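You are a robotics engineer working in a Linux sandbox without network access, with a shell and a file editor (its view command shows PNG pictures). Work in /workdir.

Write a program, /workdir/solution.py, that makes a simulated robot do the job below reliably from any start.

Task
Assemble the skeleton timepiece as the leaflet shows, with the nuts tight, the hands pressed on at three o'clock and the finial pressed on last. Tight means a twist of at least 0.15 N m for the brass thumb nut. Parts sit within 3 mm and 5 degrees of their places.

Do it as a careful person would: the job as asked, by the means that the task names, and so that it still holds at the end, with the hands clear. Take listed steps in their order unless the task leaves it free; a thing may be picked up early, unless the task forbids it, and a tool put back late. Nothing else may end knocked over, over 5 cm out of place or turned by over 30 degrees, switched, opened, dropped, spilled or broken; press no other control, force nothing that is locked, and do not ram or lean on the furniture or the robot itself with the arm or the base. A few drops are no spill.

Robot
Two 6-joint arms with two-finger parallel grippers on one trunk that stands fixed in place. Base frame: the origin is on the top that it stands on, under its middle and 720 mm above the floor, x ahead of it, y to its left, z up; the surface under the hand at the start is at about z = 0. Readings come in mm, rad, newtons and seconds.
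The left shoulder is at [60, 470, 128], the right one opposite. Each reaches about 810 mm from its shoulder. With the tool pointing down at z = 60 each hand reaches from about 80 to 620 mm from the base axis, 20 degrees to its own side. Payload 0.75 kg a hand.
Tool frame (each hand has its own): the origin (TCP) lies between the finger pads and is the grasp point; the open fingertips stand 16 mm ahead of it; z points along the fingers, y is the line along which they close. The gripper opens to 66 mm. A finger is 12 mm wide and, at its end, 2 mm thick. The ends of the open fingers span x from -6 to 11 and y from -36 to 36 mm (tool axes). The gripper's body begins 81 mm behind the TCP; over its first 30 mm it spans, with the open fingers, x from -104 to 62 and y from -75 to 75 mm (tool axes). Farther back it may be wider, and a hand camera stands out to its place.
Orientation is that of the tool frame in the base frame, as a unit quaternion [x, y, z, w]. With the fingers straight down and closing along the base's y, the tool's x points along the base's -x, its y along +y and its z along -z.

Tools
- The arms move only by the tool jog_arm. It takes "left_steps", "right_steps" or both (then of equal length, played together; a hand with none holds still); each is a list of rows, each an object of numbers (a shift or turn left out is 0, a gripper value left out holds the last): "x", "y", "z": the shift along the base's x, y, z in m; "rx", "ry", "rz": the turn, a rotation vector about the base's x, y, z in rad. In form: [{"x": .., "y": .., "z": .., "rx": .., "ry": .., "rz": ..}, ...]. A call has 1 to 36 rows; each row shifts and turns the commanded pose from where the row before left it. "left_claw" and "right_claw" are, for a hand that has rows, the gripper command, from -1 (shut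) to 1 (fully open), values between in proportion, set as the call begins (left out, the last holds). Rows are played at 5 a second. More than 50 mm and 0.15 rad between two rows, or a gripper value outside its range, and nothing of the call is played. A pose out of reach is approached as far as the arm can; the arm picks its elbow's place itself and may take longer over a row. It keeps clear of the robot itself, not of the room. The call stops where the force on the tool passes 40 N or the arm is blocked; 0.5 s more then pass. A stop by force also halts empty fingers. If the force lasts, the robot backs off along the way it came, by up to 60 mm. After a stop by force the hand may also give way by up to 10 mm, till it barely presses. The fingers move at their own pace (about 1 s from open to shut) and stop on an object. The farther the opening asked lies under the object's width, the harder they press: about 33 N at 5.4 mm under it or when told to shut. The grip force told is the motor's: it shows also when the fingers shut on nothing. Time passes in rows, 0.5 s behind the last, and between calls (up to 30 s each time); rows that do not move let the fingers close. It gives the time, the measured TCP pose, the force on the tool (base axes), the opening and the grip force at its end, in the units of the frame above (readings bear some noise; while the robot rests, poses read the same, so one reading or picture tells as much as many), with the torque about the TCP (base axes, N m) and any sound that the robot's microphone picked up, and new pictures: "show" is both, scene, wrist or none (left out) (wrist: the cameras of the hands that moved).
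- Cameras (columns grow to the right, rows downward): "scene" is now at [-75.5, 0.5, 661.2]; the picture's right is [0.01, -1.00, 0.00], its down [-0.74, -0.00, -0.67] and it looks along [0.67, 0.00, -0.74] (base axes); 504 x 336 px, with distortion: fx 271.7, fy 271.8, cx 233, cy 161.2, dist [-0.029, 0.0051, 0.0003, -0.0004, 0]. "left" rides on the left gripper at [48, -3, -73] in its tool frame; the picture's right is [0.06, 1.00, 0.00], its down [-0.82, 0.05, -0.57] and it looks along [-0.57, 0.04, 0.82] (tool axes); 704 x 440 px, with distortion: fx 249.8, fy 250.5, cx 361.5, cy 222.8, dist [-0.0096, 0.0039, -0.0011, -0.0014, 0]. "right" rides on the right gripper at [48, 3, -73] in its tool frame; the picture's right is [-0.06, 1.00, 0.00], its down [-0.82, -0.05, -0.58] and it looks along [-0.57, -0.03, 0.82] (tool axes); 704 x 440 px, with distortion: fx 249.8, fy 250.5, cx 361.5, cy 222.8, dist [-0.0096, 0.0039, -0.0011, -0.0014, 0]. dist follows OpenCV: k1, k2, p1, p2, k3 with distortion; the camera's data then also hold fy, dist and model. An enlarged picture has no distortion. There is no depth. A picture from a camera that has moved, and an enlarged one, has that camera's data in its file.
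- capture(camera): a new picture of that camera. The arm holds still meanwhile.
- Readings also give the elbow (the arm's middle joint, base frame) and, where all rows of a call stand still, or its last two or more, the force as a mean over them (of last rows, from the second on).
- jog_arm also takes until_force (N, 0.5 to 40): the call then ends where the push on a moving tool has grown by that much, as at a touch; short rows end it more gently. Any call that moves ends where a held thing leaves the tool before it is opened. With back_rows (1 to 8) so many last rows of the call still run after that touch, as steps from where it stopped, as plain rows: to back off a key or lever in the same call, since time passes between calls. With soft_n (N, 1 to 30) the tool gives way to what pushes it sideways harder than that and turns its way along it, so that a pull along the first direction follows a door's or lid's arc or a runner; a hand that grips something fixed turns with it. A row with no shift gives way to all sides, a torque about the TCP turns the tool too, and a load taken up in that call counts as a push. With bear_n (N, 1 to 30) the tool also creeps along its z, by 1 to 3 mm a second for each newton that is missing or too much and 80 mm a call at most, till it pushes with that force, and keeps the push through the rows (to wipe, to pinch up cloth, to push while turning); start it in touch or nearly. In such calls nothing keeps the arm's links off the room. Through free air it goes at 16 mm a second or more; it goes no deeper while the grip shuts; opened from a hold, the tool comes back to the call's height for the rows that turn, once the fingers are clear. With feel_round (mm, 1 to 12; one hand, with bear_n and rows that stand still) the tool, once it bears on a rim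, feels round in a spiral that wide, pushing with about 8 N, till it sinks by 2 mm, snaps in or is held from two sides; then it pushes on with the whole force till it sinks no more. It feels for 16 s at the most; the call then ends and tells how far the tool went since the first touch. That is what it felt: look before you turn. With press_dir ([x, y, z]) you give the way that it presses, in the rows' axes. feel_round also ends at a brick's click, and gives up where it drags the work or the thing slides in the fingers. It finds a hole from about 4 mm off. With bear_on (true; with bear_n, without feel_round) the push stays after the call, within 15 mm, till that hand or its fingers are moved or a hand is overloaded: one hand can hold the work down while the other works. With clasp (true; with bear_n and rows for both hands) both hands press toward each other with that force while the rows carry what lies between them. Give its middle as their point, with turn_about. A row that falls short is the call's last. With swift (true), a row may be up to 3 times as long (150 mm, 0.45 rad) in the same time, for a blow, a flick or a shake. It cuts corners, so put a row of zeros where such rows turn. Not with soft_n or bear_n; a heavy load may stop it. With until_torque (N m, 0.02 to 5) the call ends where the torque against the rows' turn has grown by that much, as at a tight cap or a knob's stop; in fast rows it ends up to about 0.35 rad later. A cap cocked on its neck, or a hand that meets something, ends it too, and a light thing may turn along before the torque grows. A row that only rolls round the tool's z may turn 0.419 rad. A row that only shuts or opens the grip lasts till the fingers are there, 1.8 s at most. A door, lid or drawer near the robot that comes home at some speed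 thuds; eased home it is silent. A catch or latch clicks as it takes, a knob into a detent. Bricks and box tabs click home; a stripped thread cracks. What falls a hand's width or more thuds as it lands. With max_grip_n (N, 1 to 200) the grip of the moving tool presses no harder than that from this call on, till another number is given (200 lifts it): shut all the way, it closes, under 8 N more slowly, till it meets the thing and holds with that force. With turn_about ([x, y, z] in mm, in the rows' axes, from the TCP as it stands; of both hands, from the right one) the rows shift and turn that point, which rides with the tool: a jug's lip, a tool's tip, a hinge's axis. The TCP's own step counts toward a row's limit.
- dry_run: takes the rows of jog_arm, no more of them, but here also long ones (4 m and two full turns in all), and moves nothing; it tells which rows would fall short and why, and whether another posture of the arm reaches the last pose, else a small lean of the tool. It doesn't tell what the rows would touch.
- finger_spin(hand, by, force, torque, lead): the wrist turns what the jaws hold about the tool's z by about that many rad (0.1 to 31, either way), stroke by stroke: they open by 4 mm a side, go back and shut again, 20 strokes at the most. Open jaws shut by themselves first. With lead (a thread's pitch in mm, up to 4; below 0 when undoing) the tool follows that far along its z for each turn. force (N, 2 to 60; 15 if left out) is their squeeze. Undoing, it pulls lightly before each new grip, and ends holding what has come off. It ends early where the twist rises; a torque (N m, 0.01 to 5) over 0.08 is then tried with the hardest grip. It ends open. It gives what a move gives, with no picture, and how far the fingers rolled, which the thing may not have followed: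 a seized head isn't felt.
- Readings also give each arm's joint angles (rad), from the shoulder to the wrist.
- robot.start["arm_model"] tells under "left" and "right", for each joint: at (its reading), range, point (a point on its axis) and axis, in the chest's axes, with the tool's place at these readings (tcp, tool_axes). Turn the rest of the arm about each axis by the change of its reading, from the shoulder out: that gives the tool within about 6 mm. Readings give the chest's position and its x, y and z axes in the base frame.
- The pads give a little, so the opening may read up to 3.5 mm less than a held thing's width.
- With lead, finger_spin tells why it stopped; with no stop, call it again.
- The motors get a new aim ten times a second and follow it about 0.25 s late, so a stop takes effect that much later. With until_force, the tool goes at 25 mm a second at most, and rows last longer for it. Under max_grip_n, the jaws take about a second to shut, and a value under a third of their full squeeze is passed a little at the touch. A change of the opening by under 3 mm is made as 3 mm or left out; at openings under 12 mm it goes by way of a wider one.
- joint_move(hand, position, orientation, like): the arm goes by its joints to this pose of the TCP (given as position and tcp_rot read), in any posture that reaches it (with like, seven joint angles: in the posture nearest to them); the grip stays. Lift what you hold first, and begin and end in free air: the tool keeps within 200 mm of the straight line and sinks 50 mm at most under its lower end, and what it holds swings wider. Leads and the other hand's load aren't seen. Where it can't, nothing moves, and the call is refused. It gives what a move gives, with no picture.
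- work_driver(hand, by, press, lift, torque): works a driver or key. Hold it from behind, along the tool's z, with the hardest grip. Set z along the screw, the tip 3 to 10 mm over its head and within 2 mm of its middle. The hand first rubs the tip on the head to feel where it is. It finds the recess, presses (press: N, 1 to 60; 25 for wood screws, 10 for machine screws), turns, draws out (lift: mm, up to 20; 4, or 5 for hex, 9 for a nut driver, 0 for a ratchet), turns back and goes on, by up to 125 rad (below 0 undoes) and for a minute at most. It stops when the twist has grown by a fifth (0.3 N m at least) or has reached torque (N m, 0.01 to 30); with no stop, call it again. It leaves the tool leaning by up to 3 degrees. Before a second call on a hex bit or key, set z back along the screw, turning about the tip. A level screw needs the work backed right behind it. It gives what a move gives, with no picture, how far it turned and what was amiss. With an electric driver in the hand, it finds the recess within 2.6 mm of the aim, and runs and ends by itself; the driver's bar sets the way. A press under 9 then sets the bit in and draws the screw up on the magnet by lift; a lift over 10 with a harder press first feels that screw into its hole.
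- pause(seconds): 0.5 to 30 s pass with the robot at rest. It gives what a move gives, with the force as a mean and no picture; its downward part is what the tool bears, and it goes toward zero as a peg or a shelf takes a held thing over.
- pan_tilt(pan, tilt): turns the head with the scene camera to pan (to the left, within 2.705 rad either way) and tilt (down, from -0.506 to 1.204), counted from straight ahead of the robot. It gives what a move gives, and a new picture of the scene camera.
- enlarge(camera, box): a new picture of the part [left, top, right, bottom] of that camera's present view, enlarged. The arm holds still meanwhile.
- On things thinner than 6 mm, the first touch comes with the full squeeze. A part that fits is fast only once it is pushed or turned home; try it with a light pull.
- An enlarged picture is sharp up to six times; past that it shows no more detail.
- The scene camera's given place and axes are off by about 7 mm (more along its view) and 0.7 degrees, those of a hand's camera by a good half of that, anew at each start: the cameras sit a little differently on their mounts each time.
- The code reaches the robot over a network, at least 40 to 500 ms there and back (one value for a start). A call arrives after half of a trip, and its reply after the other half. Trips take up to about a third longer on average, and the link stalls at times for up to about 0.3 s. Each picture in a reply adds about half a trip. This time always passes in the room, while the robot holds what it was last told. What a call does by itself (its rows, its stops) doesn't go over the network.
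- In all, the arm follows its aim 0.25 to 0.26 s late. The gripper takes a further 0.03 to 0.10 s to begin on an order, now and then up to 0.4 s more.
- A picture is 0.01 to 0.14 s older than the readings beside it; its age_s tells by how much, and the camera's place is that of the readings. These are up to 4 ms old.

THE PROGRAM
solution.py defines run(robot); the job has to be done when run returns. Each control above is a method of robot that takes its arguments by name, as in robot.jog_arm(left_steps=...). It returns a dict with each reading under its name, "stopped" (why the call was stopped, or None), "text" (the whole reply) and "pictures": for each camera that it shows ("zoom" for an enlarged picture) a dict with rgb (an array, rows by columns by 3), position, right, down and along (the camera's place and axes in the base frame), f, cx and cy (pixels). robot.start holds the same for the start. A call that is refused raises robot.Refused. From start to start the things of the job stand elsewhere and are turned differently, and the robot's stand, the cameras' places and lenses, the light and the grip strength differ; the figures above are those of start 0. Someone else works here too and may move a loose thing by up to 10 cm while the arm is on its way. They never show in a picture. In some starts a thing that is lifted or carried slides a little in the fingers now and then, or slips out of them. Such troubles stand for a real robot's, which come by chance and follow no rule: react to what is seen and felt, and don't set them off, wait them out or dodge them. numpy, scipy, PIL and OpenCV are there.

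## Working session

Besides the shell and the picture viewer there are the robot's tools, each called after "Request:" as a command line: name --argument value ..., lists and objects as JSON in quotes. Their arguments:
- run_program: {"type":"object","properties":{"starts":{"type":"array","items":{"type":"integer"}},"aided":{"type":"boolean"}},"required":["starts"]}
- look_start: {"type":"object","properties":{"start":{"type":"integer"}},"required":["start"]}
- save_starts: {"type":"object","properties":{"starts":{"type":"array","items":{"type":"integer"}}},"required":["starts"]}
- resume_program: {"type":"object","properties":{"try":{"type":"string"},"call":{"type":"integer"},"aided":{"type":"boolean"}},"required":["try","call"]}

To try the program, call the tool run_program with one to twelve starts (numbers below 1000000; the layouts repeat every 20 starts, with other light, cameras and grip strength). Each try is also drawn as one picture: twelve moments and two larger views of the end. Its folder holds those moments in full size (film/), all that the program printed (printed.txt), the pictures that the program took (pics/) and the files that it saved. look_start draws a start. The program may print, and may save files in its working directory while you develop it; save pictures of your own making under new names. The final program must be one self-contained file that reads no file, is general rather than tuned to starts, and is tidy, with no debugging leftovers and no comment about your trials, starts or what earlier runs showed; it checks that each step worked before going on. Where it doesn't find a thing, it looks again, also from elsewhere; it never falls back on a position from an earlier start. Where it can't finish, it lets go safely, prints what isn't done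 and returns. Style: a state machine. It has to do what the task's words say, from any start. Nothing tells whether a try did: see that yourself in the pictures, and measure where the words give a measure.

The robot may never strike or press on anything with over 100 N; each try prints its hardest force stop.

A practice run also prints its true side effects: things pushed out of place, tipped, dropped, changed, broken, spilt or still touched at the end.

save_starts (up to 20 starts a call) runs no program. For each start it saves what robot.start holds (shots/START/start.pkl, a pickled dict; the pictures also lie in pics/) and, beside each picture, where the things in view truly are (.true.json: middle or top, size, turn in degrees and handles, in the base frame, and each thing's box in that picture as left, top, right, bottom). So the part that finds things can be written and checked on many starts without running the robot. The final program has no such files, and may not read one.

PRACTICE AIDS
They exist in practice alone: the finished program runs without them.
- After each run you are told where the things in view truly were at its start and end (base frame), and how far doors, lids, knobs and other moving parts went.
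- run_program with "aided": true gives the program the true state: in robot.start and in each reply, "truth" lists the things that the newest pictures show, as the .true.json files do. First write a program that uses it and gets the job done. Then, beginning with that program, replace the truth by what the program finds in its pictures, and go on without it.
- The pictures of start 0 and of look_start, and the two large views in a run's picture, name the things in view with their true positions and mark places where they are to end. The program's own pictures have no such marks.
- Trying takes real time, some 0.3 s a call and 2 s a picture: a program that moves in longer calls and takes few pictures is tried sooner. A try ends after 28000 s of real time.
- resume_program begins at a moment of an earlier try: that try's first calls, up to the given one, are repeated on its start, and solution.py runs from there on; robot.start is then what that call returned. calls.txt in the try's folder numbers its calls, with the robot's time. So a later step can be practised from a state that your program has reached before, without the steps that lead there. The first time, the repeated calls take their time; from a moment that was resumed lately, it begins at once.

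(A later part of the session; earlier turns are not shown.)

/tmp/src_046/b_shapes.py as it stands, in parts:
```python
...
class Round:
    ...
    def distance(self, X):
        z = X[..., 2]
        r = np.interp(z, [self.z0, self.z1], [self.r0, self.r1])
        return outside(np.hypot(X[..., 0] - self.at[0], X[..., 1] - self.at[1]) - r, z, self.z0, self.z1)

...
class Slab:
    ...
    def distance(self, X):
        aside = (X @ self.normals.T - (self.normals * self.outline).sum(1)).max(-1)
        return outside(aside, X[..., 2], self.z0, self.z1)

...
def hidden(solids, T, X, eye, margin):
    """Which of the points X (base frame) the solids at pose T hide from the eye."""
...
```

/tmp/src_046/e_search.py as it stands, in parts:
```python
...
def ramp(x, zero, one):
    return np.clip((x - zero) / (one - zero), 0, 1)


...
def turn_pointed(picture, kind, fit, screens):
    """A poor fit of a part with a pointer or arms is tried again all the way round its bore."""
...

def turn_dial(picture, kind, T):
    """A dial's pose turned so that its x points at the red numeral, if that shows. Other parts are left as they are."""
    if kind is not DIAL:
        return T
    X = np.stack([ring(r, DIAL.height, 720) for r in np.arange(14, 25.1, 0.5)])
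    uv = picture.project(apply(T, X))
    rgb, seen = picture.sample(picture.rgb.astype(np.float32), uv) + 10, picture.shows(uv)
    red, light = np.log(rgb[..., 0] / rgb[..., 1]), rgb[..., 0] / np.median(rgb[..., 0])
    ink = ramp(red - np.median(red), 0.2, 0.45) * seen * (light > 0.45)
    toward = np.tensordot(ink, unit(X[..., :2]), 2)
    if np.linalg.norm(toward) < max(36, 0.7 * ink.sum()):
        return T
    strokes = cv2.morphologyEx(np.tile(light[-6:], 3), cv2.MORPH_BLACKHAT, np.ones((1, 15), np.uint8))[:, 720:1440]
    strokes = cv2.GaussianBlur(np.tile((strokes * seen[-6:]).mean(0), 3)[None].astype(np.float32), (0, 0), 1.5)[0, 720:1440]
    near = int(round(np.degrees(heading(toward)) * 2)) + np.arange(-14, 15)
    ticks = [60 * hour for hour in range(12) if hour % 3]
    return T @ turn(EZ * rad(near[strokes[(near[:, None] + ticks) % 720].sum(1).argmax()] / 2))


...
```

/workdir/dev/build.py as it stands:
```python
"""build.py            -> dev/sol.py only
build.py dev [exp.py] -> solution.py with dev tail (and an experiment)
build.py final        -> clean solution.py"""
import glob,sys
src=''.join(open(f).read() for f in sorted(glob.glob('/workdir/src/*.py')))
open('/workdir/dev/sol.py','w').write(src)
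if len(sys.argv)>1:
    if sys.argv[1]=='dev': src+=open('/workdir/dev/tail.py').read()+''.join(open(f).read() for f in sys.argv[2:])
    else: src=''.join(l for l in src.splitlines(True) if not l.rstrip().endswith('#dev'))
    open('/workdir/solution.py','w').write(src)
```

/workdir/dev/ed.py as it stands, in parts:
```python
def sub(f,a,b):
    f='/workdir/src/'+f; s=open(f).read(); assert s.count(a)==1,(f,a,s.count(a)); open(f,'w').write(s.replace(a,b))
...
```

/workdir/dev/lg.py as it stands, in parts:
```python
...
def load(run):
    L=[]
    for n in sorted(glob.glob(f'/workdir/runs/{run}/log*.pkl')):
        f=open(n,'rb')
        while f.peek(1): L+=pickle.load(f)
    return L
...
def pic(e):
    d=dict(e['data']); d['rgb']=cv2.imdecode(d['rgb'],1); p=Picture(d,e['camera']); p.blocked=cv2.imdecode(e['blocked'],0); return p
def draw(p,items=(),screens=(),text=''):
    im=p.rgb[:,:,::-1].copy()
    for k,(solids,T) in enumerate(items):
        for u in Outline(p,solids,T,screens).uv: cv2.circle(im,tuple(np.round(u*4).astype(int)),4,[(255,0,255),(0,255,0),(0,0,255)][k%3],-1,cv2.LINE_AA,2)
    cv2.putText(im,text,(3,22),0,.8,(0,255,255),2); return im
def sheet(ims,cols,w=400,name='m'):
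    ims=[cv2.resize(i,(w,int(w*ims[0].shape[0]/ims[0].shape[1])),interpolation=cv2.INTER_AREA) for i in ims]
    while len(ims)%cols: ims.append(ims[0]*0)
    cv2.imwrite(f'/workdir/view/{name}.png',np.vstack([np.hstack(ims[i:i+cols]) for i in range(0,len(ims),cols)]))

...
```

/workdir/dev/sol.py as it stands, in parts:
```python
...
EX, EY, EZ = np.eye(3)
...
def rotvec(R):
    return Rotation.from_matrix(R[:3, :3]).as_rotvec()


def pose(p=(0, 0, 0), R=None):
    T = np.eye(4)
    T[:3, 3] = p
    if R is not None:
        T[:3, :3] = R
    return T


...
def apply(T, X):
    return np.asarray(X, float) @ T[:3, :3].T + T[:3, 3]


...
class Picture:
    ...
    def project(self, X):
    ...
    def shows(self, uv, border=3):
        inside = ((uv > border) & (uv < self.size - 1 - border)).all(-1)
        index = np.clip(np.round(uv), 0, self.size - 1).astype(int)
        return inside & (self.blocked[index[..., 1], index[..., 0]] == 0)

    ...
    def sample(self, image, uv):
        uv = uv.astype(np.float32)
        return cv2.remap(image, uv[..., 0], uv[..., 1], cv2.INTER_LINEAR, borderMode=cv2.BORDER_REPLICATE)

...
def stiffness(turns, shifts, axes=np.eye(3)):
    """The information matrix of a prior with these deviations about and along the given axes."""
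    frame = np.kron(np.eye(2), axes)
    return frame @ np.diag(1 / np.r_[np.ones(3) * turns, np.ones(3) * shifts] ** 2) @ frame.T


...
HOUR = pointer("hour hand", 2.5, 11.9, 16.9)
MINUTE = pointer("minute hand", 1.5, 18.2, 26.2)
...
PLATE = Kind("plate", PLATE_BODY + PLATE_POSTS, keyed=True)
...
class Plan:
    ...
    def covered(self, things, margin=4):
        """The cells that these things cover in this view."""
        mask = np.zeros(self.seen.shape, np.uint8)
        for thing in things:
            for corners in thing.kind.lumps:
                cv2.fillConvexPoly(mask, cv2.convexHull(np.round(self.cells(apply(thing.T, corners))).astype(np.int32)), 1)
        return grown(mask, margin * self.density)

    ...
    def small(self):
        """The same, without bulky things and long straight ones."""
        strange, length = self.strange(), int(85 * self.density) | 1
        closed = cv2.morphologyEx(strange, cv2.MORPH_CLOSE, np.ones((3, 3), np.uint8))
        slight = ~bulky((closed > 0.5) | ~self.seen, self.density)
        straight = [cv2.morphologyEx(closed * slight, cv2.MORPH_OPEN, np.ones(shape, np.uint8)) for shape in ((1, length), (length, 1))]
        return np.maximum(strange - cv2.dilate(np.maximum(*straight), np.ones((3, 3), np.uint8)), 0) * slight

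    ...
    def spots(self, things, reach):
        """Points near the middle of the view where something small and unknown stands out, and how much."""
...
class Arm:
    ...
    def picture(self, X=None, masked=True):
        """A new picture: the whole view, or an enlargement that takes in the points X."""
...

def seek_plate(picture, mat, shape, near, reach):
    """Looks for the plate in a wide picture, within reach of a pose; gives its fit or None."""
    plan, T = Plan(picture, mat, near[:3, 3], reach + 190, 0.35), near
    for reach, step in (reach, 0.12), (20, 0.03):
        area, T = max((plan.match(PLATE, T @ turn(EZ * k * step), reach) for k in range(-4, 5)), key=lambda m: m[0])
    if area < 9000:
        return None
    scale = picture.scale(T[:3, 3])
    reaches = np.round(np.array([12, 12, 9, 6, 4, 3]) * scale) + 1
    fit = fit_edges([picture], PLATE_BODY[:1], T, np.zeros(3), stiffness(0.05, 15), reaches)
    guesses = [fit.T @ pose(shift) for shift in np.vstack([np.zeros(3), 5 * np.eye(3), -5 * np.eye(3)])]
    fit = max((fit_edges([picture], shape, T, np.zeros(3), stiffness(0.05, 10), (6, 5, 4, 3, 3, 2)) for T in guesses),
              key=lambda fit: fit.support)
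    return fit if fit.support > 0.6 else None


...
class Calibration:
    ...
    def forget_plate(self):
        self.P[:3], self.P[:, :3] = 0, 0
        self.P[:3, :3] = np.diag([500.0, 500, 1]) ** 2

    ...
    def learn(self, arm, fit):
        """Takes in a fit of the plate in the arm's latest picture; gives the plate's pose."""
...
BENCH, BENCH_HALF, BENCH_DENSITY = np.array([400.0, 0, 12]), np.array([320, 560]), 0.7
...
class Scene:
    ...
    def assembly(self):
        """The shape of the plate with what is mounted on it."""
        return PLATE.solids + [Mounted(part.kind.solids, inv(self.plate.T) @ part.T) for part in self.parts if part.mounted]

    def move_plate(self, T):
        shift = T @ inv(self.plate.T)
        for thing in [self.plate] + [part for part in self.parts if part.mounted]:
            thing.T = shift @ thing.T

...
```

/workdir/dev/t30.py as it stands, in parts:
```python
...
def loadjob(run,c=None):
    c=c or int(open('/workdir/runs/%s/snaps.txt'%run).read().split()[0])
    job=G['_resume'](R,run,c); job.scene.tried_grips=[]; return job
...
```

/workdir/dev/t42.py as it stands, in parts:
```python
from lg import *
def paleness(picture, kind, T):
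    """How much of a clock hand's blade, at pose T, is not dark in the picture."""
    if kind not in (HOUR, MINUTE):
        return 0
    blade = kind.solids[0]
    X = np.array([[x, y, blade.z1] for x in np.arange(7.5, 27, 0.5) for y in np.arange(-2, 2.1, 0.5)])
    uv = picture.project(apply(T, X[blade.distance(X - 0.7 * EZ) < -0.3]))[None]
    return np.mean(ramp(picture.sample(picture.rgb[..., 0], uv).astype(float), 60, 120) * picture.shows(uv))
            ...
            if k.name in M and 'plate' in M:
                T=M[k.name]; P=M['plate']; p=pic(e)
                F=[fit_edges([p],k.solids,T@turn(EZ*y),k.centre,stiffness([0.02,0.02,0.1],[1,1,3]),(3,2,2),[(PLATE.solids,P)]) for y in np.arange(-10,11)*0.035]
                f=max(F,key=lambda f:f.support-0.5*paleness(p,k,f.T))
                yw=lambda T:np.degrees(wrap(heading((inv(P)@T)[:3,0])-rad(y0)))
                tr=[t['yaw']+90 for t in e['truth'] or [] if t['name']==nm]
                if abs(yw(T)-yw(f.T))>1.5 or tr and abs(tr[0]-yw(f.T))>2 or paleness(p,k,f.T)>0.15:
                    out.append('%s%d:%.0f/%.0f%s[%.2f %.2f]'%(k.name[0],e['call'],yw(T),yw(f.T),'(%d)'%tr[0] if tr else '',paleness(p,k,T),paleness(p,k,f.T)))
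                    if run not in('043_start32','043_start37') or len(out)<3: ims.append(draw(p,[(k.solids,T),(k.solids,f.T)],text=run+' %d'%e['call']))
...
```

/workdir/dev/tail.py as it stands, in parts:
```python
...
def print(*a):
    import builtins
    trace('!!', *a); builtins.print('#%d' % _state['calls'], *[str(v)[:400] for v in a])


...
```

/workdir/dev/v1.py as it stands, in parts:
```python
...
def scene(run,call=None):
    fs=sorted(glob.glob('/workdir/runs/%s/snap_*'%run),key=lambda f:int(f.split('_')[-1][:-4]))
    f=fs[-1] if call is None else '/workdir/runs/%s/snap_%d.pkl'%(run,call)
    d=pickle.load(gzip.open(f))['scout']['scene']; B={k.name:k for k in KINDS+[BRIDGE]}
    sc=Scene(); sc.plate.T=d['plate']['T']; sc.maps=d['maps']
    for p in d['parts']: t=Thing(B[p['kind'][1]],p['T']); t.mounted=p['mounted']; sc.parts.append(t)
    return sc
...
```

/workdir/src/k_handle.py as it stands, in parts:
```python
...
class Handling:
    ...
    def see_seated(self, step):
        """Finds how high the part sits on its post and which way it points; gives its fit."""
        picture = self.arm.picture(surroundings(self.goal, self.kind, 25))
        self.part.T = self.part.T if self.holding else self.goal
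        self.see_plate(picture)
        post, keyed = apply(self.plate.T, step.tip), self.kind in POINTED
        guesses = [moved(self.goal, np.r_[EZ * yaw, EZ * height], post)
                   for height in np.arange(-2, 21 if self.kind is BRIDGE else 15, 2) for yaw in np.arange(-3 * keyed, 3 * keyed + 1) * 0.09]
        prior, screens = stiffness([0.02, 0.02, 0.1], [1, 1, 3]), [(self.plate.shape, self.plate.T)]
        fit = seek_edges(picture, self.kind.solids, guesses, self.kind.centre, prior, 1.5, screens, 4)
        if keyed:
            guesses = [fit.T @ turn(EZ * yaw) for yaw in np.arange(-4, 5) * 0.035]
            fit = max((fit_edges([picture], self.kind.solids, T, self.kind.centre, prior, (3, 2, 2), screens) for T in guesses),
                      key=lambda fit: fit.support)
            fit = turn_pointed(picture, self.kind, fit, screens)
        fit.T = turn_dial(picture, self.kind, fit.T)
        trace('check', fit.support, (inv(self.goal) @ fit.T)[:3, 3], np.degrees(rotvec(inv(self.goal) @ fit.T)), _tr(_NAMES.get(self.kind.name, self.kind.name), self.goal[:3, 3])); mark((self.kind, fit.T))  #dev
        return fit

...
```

View /workdir/view/m.png

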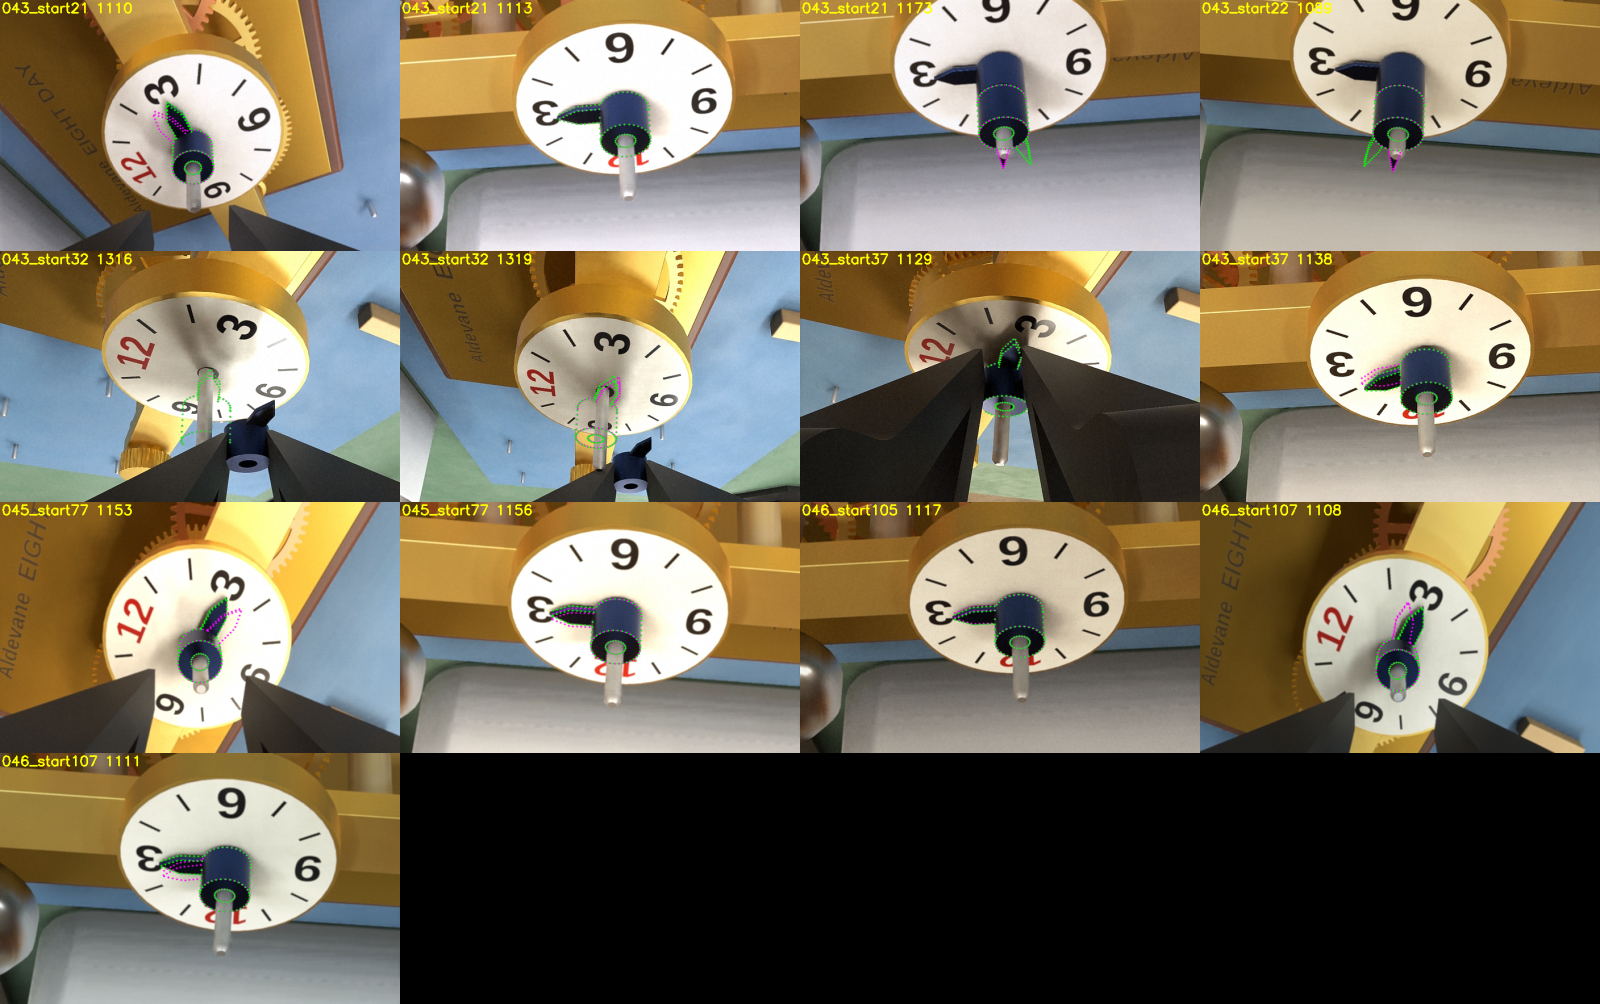

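```bash
cd /workdir/dev; cat > /tmp/e2.py <<'EOF'
from ed import *
sub('e_search.py', '''def turn_dial(picture, kind, T):''', '''def paleness(picture, kind, T, screens):
    """How much of a clock hand's blade is in sight at pose T but not dark, as where an outline has settled on its shadow."""
    if kind not in (HOUR, MINUTE):
        return 0
    X = np.array([[x, y, 1.0] for x in np.arange(7.5, 27, 0.5) for y in np.arange(-2, 2.1, 0.5)])
    X = apply(T, X[kind.solids[0].distance(X) < -0.3] + 0.5 * EZ)
    uv, screened = picture.project(X), np.any([hidden(solids, where, X, picture.eye, 0.8) for solids, where in screens], axis=0)
    return np.mean(ramp(picture.sample(picture.rgb[..., 0], uv[None]).astype(float), 60, 120) * (picture.shows(uv) & ~screened))


def turn_dial(picture, kind, T):''')
sub('k_handle.py', "for yaw in np.arange(-4, 5) * 0.035]", "for yaw in np.arange(-10, 11) * 0.035]")
sub('k_handle.py', """                      key=lambda fit: fit.support)
            fit = turn_pointed""", """                      key=lambda fit: fit.support - 0.5 * paleness(picture, self.kind, fit.T, screens))
            fit = turn_pointed""")
EOF
PYTHONPATH=.:$PYTHONPATH python /tmp/e2.py; python build.py; python - <<'EOF'
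s=open('t42.py').read()
i=s.index('def paleness'); j=s.index('ims=[]')
s=s[:i]+s[j:]
s=s.replace('paleness(p,k,f.T)','paleness(p,k,f.T,S)').replace('paleness(p,k,T)','paleness(p,k,T,S)').replace("p=pic(e)","p=pic(e); S=[(PLATE.solids,P)]")
s=s.replace("                yw=lambda","                f=turn_pointed(p,k,f,S)\n                yw=lambda")
open('t42.py','w').write(s)
EOF
time python t42.py; grep -n "def hidden" -A12 ../src/b_shapes.py
```

```text
043_start21 h1110:17/0(0)[0.69 0.00] h1113:2/2(0)[0.00 0.00]
043_start32 h1316:17/17(3)[1.00 1.00] h1319:-16/-12(-13)[0.84 0.80] h1322:7/7(-3)[1.00 1.00] h1325:-1/1(-9)[0.89 0.89] h1328:16/0(-6)[0.95 0.85] h1331:-11/79(-20)[0.77 0.95] h1334:-17/-7(-9)[0.27 0.00] h1337:-7/-7(4)[0.01 0.01] h1344:10/16(13)[0.31 0.08] h1347:8/8(6)[0.03 0.03] h1350:2/2(0)[0.00 0.00] h1353:0/0(-2)[0.00 0.00] h1356:-2/1(1)[0.11 0.00] h1359:1/3(3)[0.11 0.05] h1362:-1/4(4)[0.14 0.05] h1365:5/6(3)[0.00 0.00] h1368:-2/-6(0)[0.06 0.04] h1371:-3/-3(2)[0.03 0.03] h1377:3/2(3)[0.23 0.25] h1380:18/-133(3)[1.00 0.07] h1383:-0/21(3)[1.00 1.00]
043_start37 h1129:10/10(24)[0.00 0.00] h1138:12/23(22)[0.13 0.01] h1172:12/24(35)[0.34 0.09] h1192:23/31(42)[0.22 0.11] h1208:27/33(43)[0.19 0.14] h1228:26/32(43)[0.23 0.11]
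045_start77 h1153:-19/-2(-1)[0.74 0.00] h1156:3/-0(-1)[0.22 0.00]
046_start105 h1117:-1/1[0.00 0.00]
046_start107 h1108:15/-0[0.39 0.00] h1111:14/2[0.57 0.00]
144:def hidden(solids, T, X, eye, margin):
145-    """Which of the points X (base frame) the solids at pose T hide from the eye."""
146-    back = inv(T)
147-    X, eye = apply(back, X), apply(back, eye)
148-    mask = np.zeros(len(X), bool)
149-    for solid in solids:
150-        mask |= solid.hides(X, eye, margin)
151-    return mask
152-
153-
154-def visible_edges(solids, T, eye):
155-    """Edge points and tangents of a shape, in its own frame, that the eye can see, and which are firm.
156-
real	0m50.607s
user	0m49.429s
sys	0m0.286s
```

```bash
cd /workdir/dev; cat > t43.py <<'EOF'
from lg import *
for run in sorted(glob.glob('/workdir/runs/04[02345]_start*')):
    run=os.path.basename(run); out=[]; last=None
    try: snaps=[l.split() for l in open('/workdir/runs/%s/snaps.txt'%run)]
    except: continue
    for e in load(run):
        st=[s for s in snaps if int(s[0])<=e['call']]
        if not st or int(st[-1][2])<6: continue
        tr=[t['yaw'] for t in e['truth'] or [] if 'anchor' in t['name']]
        if tr and tr[0]!=last: out.append('%d@%s/%s:%d'%(e['call'],st[-1][2],st[-1][1][:3],tr[0])); last=tr[0]
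    print(run,' '.join(out[:14]),flush=True)
EOF
time python t43.py
```

```text
040_start1 
040_start10 
040_start12 
040_start13 
040_start16 
040_start17 
040_start2 
040_start4 
042_start20 320@6/cho:-90 780@12/cho:-89 1061@13/cho:-90
042_start23 346@6/cho:-90
042_start25 390@6/ali:-89 866@12/cho:-91 927@12/cho:-89 1212@15/pre:-88
042_start26 395@6/ali:-90
042_start27 352@6/cho:-89 818@12/cho:-86
042_start28 363@6/ali:-90 858@11/cho:-91 1408@13/cho:-88
042_start29 356@6/ali:-90
042_start31 395@6/cho:-90
043_start21 386@6/ali:-90
043_start22 321@6/cho:-90
043_start24 350@6/cho:-91
043_start30 379@6/cho:-90
043_start32 411@6/cho:-90
043_start33 
043_start36 358@6/cho:-90
043_start37 376@6/cho:-90 1158@15/cho:-78 1192@15/cho:-85
044_start34 356@6/ali:-90
044_start35 363@6/ali:-90
044_start38 354@6/cho:-91
044_start39 371@6/ali:-90
044_start44 
044_start52 339@6/ali:-90
044_start53 351@6/ali:-89
044_start57 377@6/cho:-90
045_start44 358@6/cho:-90
045_start54 377@6/cho:-90
045_start55 370@6/ali:-90 1263@17/pre:-89
045_start58 404@6/cho:-90
045_start59 343@6/cho:-90
045_start72 347@6/cho:-90
045_start73 418@6/cho:-90
045_start77 385@6/cho:-89
real	0m2.268s
user	0m1.191s
sys	0m0.832s
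```

```bash
cd /workdir/dev; cat > t44.py <<'EOF'
from t30 import *
L=load('046_start118')
for e in L:
    if 860<e['call']<1300 and (e['tag']=='sweep_plate' or e['call']<900): print(e['call'],e['tag'],e['side'],e['camera'][:3,3].round(),e['camera'][:3,2].round(2))
EOF
python t44.py; cat ../runs/046_start118/snaps.txt | tail -32 | tr '\n' ';'; grep -n "hunch\|!!" ../runs/046_start118/trace.txt | cut -c1-150 | tail -50
```

```text
861 see_seated right [237. -49. 235.] [ 0.91 -0.04 -0.42]
864 see_seated right [ 278. -155.  238.] [ 0.73  0.55 -0.41]
870 sight_plate left [229.  38. 348.] [ 0.74 -0.19 -0.65]
871 sight_plate left [229.  38. 348.] [ 0.74 -0.19 -0.65]
874 sight_plate right [228. -34. 344.] [ 0.74  0.18 -0.65]
875 sight_plate right [229. -34. 344.] [ 0.74  0.18 -0.65]
877 sweep right [296. -48. 330.] [ 0.73 -0.04 -0.69]
879 close_look right [ 382. -102.  238.] [ 0.59 -0.04 -0.81]
882 close_look left [265. 151. 235.] [ 0.58  0.04 -0.81]
885 close_look right [328. -26. 238.] [ 0.65 -0.05 -0.76]
888 sweep_plate left [236.   0. 293.] [ 0.77  0.04 -0.63]
890 close_look left [282.  55. 236.] [ 0.66  0.04 -0.75]
893 sweep right [ 257. -129.  331.] [ 0.65 -0.04 -0.76]
895 sweep right [ 388. -132.  326.] [ 0.72 -0.05 -0.69]
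897 close_look right [ 334. -121.  242.] [ 0.6  -0.03 -0.8 ]
958 sweep_plate left [259.  28. 301.] [ 0.69 -0.16 -0.7 ]
1038 sweep_plate left [289.  74. 305.] [ 0.52 -0.48 -0.71]
1114 sweep_plate left [234.  -2. 293.] [ 0.77  0.04 -0.64]
1182 sweep_plate left [265.  29. 309.] [ 0.69 -0.15 -0.71]
1270 sweep_plate left [292.  69. 305.] [ 0.52 -0.49 -0.7 ]
360 choose 7;373 align 7;393 choose 8;413 choose 8;424 align 8;446 choose 9;458 align 9;476 choose 10;490 align 10;518 choose 11;529 align 11;554 screw 11;644 choose 12;657 align 12;684 screw 12;802 choose 13;813 align 13;840 screw 13;850 choose 13;858 choose 13;867 choose 13;875 choose 13;938 choose 13;1022 choose 13;1028 choose 13;1094 choose 13;1101 choose 13;1166 choose 13;1254 choose 13;1261 choose 13;1330 choose 13;1336 choose 13;401:#847 !! step 14, screw: it is not where it was
406:#864 !! step 14, check: the part is not seen on its post
407:#911 hunch brass thumb nut [235.8 -58.1 21.7] 91.55 0.59 0.12 []
408:#915 hunch brass thumb nut [223.2 -58.4 21.6] 88.67 0.73 0.05 []
409:#955 hunch brass thumb nut [438.6 -118.1 21.6] 68.97 0.81 0.00 []
410:#969 hunch brass thumb nut [237.2 -63.7 21.7] 69.99 0.72 0.48 []
411:#973 hunch brass thumb nut [236.4 -63.5 21.6] 69.47 0.73 0.46 []
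412:#995 hunch brass thumb nut [223.1 -63.8 21.6] 67.72 0.72 0.51 []
415:#1025 !! step 14, pick: it is not where it was
416:#1052 hunch brass thumb nut [222.6 73.9 21.6] 69.57 0.63 0.22 []
417:#1069 hunch brass thumb nut [234.7 -56.3 21.8] 75.37 0.70 0.00 []
418:#1078 hunch brass thumb nut [222.8 73.9 21.6] 68.72 0.52 0.48 []
421:#1098 !! step 14, pick: it is not where it was
422:#1130 hunch brass thumb nut [437.5 91. 21.4] 62.83 0.61 0.00 []
423:#1139 hunch brass thumb nut [235.9 -57.9 21.6] 91.21 0.66 0.12 []
424:#1193 hunch brass thumb nut [238.2 -64.1 21.7] 71.39 0.67 0.30 []
425:#1199 hunch brass thumb nut [238.8 -63.2 21.7] 69.98 0.70 0.36 []
426:#1223 hunch brass thumb nut [223. -63.9 21.6] 67.67 0.72 0.44 []
429:#1258 !! step 14, pick: it is not where it was
430:#1288 hunch brass thumb nut [238.2 73.6 21.6] 68.11 0.58 0.47 []
431:#1299 hunch brass thumb nut [237.1 -56. 21.7] 71.23 0.75 0.00 []
432:#1305 hunch brass thumb nut [222.5 -58.2 21.7] 82.37 0.66 0.13 []
433:#1314 hunch brass thumb nut [222.1 74.2 21.7] 71.12 0.51 0.00 []
436:#1333 !! step 14, pick: it is not where it was
437:#1341 !! not done: brass thumb nut, clock face, hour hand, minute hand, finial
438:#1341 !! calls 1341 robot time 1867.40 wall 4743 cpu 230
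```

```bash
cd /workdir/dev; python build.py dev >/dev/null; cat > t44.py <<'EOF'
from t30 import *
L=load('046_start118'); job=loadjob('046_start118',875); S=job.scene; plate=S.plate.T; ims=[]
for e in L:
    if e['call'] in (875,877,895,888,871):
        p=pic(e); plan=G['Plan'](p,e['mat'],plate[:3,3],150,BENCH_DENSITY,plate)
        sp=list(islice(plan.spots([G['Thing'](G['POSTS'],plate)]+S.parts,385),5))
        print(e['call'],[(s.round().tolist()[:2],round(f,2)) for s,f in sp])
        im=draw(p,text=str(e['call']))
        for k,(s,f) in enumerate(sp): cv2.putText(im,str(k),tuple(p.project(s).astype(int)),0,.7,(255,0,255),2)
        ims.append(im); ims.append(cv2.cvtColor((np.dstack([plan.small(),plan.covered([G['Thing'](G['POSTS'],plate)]+S.parts)*.4,plan.seen*.3])*255).astype(np.uint8)[::-1].transpose(1,0,2)[::-1].copy(),cv2.COLOR_RGB2BGR))
sheet(ims,4,420)
EOF
python t44.py
```

```text
871 [([380.0, 95.0], 0.43), ([393.0, 39.0], 0.43), ([380.0, 71.0], 0.35)]
875 [([393.0, 68.0], 0.48), ([396.0, -93.0], 0.39)]
877 []
888 [([403.0, 58.0], 0.42)]
895 []
```

View /workdir/view/m.png

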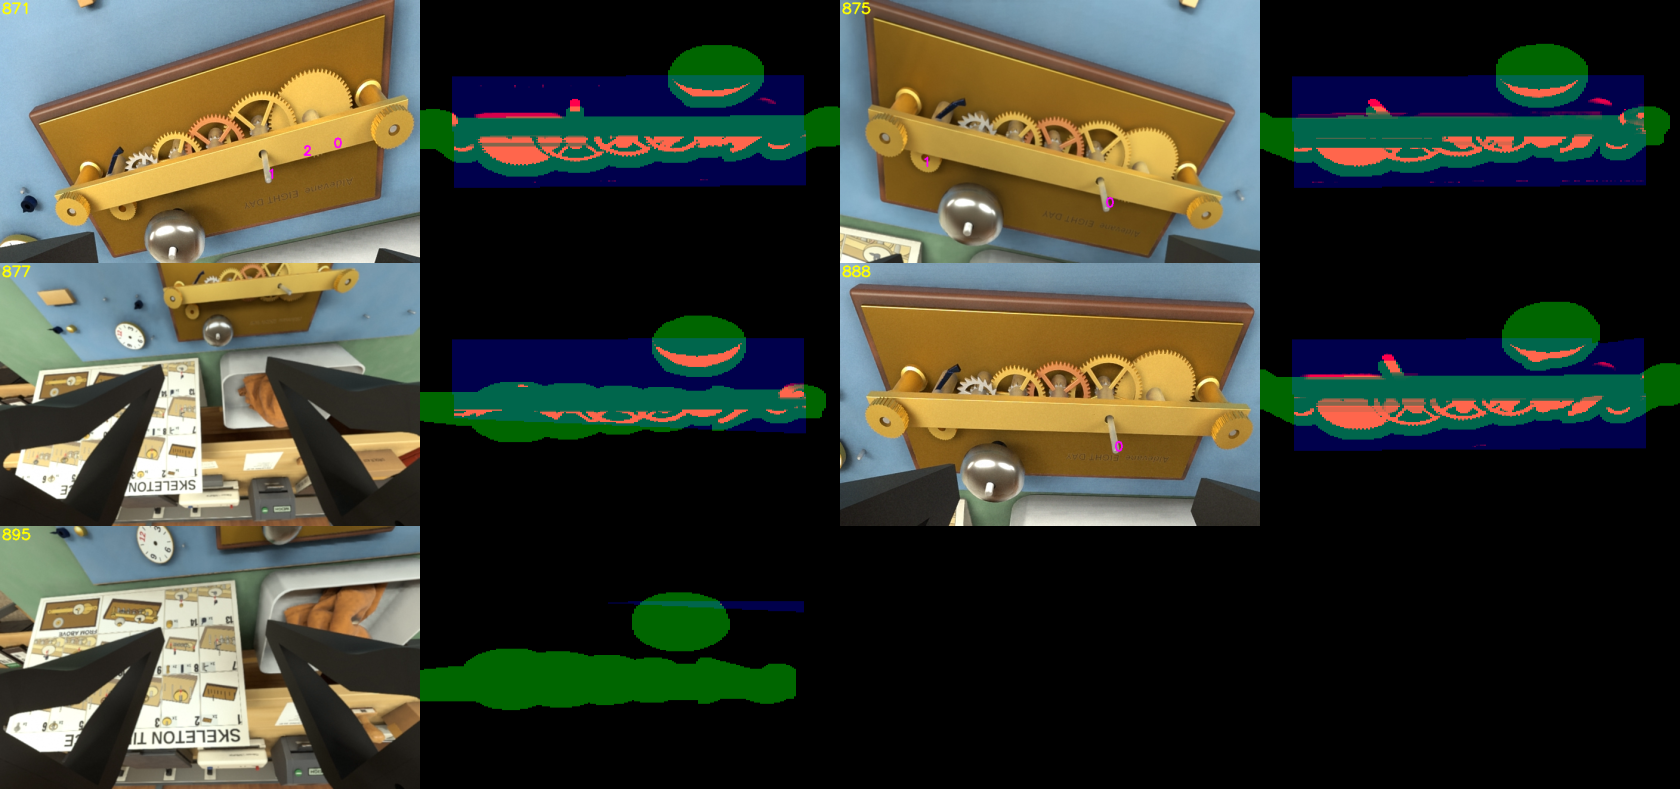

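```bash
cd /workdir/dev; cat > t45.py <<'EOF'
from t30 import *
ims=[]
def show(run,snap,calls):
  L=load(run); job=loadjob(run,snap); S=job.scene; plate=S.plate.T
  for e in L:
    if e['call'] in calls:
        p=pic(e); plan=G['Plan'](p,e['mat'],plate[:3,3],140,1.25,plate)
        rgb=p.sample(p.rgb.astype(np.float32),p.project(plan.points))
        g=np.log(rgb[...,1]+6); free=plan.seen&~plan.covered([G['Thing'](G['POSTS'],plate)]+S.parts,2)
        med=np.median(g[free]); 
        f=lambda a:cv2.rotate(np.clip(a,0,255).astype(np.uint8)[:,90:260],cv2.ROTATE_90_COUNTERCLOCKWISE)
        ims.append(np.vstack([f(rgb[...,::-1]),cv2.applyColorMap(f((g-med)*250+128),cv2.COLORMAP_JET)*f(free*1.)[...,None]]))
show('046_start118',875,(871,875,877,888,958,1038,1182,1270))
sheet(ims,4,420)
EOF
python t45.py
```

```text
(no output)
```

View /workdir/view/m.png

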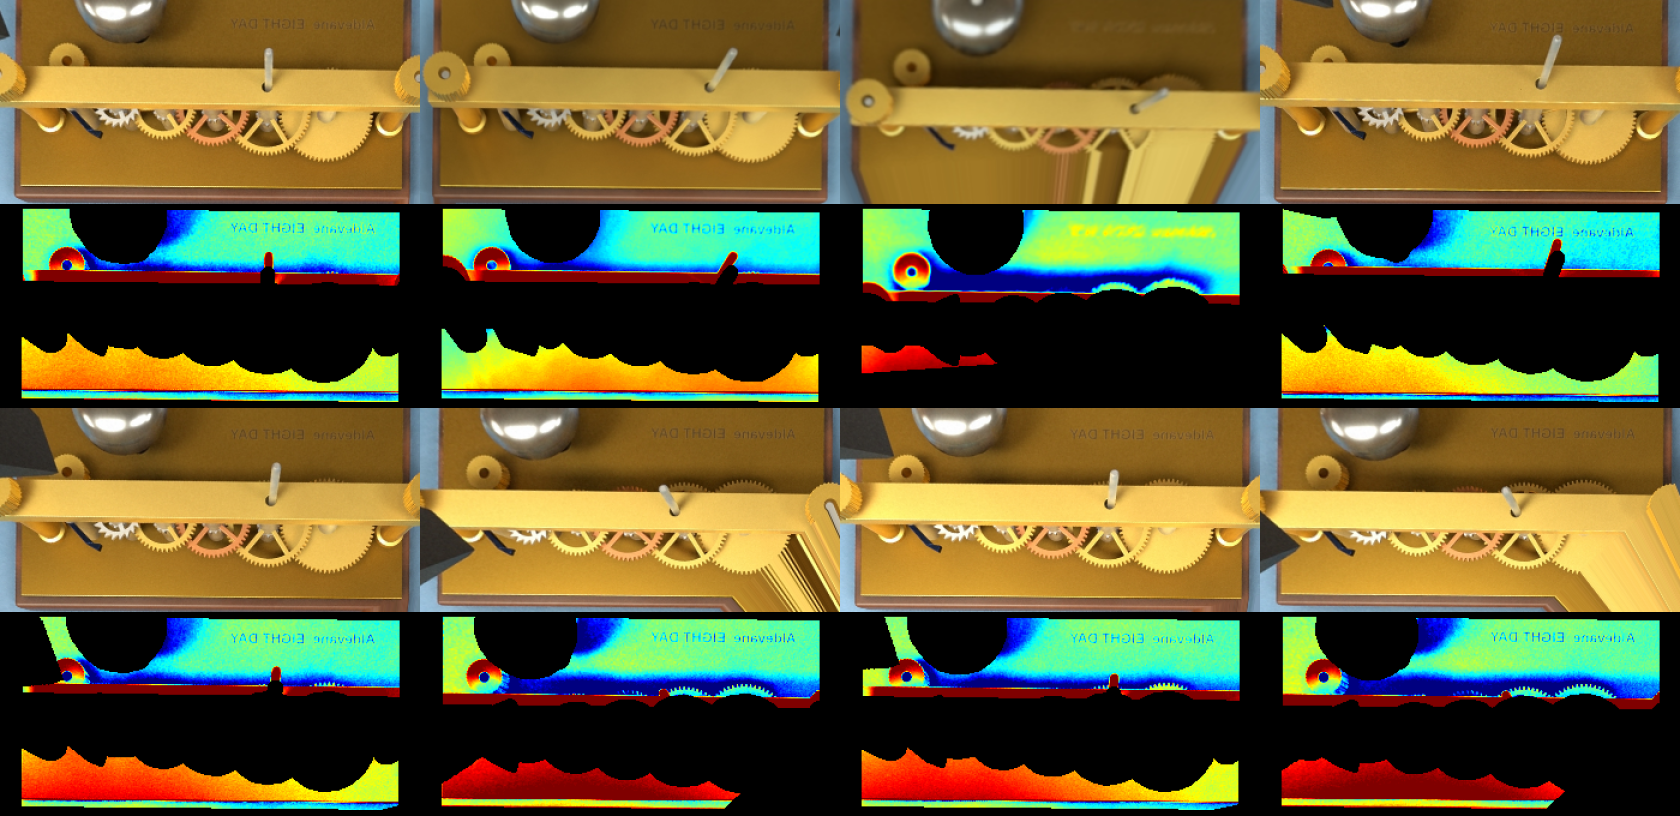

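```bash
cd /workdir/dev; cat > t46.py <<'EOF'
from t30 import *
ims=[]
run='046_start118'; L=load(run)
for snap in (802,867,875,1028): print(snap,loadjob(run,snap).scene.plate.T[:3,3],np.degrees(rotvec(loadjob(run,snap).scene.plate.T)))
job=loadjob(run,875); S=job.scene
for e in L:
    if e['call'] in (871,875,888):
        p=pic(e); ims.append(draw(p,[(S.assembly(),S.plate.T)],text=str(e['call'])))
        for dx in (0,5):
          f=G['fit_edges']([p],S.assembly(),pose([dx,0,0])@S.plate.T,np.zeros(3),stiffness(0.02,5),(6,4,3,2,2)); print(e['call'],dx,f.support,f.T[:3,3])
print([(p.kind.name,p.T[:3,3].round()) for p in S.parts if p.mounted])
sheet(ims,3,600)
EOF
python t46.py; sed -n 395,406p ../runs/046_start118/trace.txt
```

```text
802 [371.91   1.96  36.  ] [0.   0.   0.54]
867 [362.95   0.92  36.  ] [0.   0.   0.55]
875 [361.52   0.8   36.  ] [0.   0.   0.58]
1028 [361.52   0.8   36.  ] [0.   0.   0.58]
871 0 0.4613029798183907 [362.72   1.48  35.05]
871 5 0.5324471911844693 [368.08   1.74  35.82]
875 0 0.4296172474759285 [362.35   1.68  34.99]
875 5 0.6069160523152848 [368.57   1.33  34.71]
888 0 0.4767588608179396 [362.33   1.35  34.16]
888 5 0.7874883335526135 [367.8    1.23  34.14]
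[('bridge bar', array([339.,   7.,  81.])), ('brass pillar', array([338., 119.,  36.])), ('pallet anchor', array([340., -79.,  36.])), ('fourth wheel', array([340., -25.,  36.])), ('escape wheel', array([340., -52.,  36.])), ('third wheel', array([339.,   5.,  36.])), ('mainspring barrel', array([339.,  76.,  36.])), ('center wheel', array([339.,  39.,  36.])), ('brass pillar', array([ 341., -105.,   36.])), ('brass thumb nut', array([338., 119.,  89.])), ('brass thumb nut', array([ 341., -105.,   89.])), ('bell stem', array([400., -49.,  36.])), ('steel bell', array([400., -49.,  69.]))]
#834 offset [-0.1 3. 4.2] tilt [-1.3 -0.1 0.4] [8.3 8.1 1.7]
#836 offset [-1.1 0.3 3.4] tilt [-0.3 0.6 0.2] [0.2 -1.3 0.7]
#838 offset [0.4 0.5 3. ] tilt [-0.6 0.9 0.1] [7.9 10.2 2.5]
#840 offset [-1.6 -2.3 -9.2] tilt [1.3 1.4 0. ] [-10.2 -11.3 -2.5]
#844 strokes right 0.00 26
#847 find 0.28 [417.4 -48.4 102.7] [7. -0.7 6.7] 0.09
#847 !! step 14, screw: it is not where it was
#861 plate 0.73 32 [2.9 0.7 2.4] [0. 0.4 0.5]
#861 check 0.12 [0.7 -0.8 12.8] [0.1 -0.1 -0. ] []
#864 plate 0.81 25 [2.4 -0. -0.7] [-0.1 0.6 0.4]
#864 check 0.15 [-0.5 0.8 12.1] [0. -0. -0.] []
#864 !! step 14, check: the part is not seen on its post
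```

View /workdir/view/m.png

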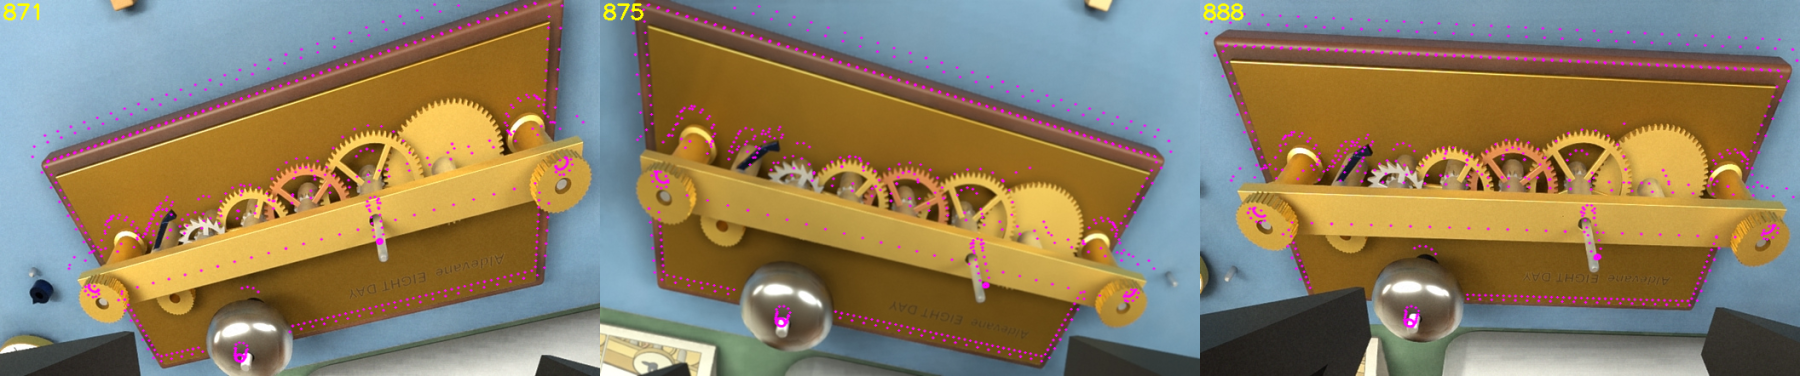

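```bash
cd /workdir/dev; cat > t47.py <<'EOF'
from t30 import *
def replay(run,snap,a,b):
  L=load(run); job=loadjob(run,snap); S=job.scene; cal=job.scout.calibration; cal.forget_plate(); shape=S.assembly(); print(run,'start',S.plate.T[:3,3])
  for e in L:
    if a<e['call']<=b and e['tag']=='sight_plate':
        p=pic(e); arm=[x for x in job.scout.arms if x.side==e['side']][0]; arm.q=e['q']
        if e['wide']:
            f=G['seek_plate'](p,e['mat'],shape,S.plate.T,120); print(' ',e['call'],'wide',f and (round(f.support,2),f.T[:3,3]))
        else:
            f=G['fit_edges']([p],shape,f.T,np.zeros(3),stiffness(0.02,5),(6,4,3,2,2)); print(' ',e['call'],'zoom',round(f.support,2),f.T[:3,3],np.degrees(rotvec(f.T)),f.count)
            if f.support>0.65: T=cal.learn(arm,f); S.move_plate(T); print('    learnt',T[:3,3])
replay('046_start118',850,850,858); replay('046_start118',867,867,875)
EOF
python t47.py
```

```text
046_start118 start [371.91   1.96  36.  ]
  853 wide (0.81, array([371.01,   0.59,  40.1 ]))
  854 zoom 0.65 [371.49   0.89  40.02] [-0.6  -1.14  0.43] 656
    learnt [364.72   3.03  36.  ]
  857 wide (0.8, array([370.85,   2.56,  39.03]))
  858 zoom 0.67 [371.21   2.9   39.68] [ 0.69 -1.47  0.72] 690
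    learnt [362.84   0.91  36.  ]
046_start118 start [362.95   0.92  36.  ]
  870 wide (0.83, array([368.53,   0.72,  39.06]))
  871 zoom 0.7 [368.94   0.79  39.69] [-0.36 -1.17  0.39] 671
    learnt [361.88   1.86  36.  ]
  874 wide (0.78, array([368.61,   1.8 ,  38.05]))
  875 zoom 0.66 [368.63   2.32  38.93] [ 0.55 -1.22  0.7 ] 690
    learnt [361.36   0.78  36.  ]
```

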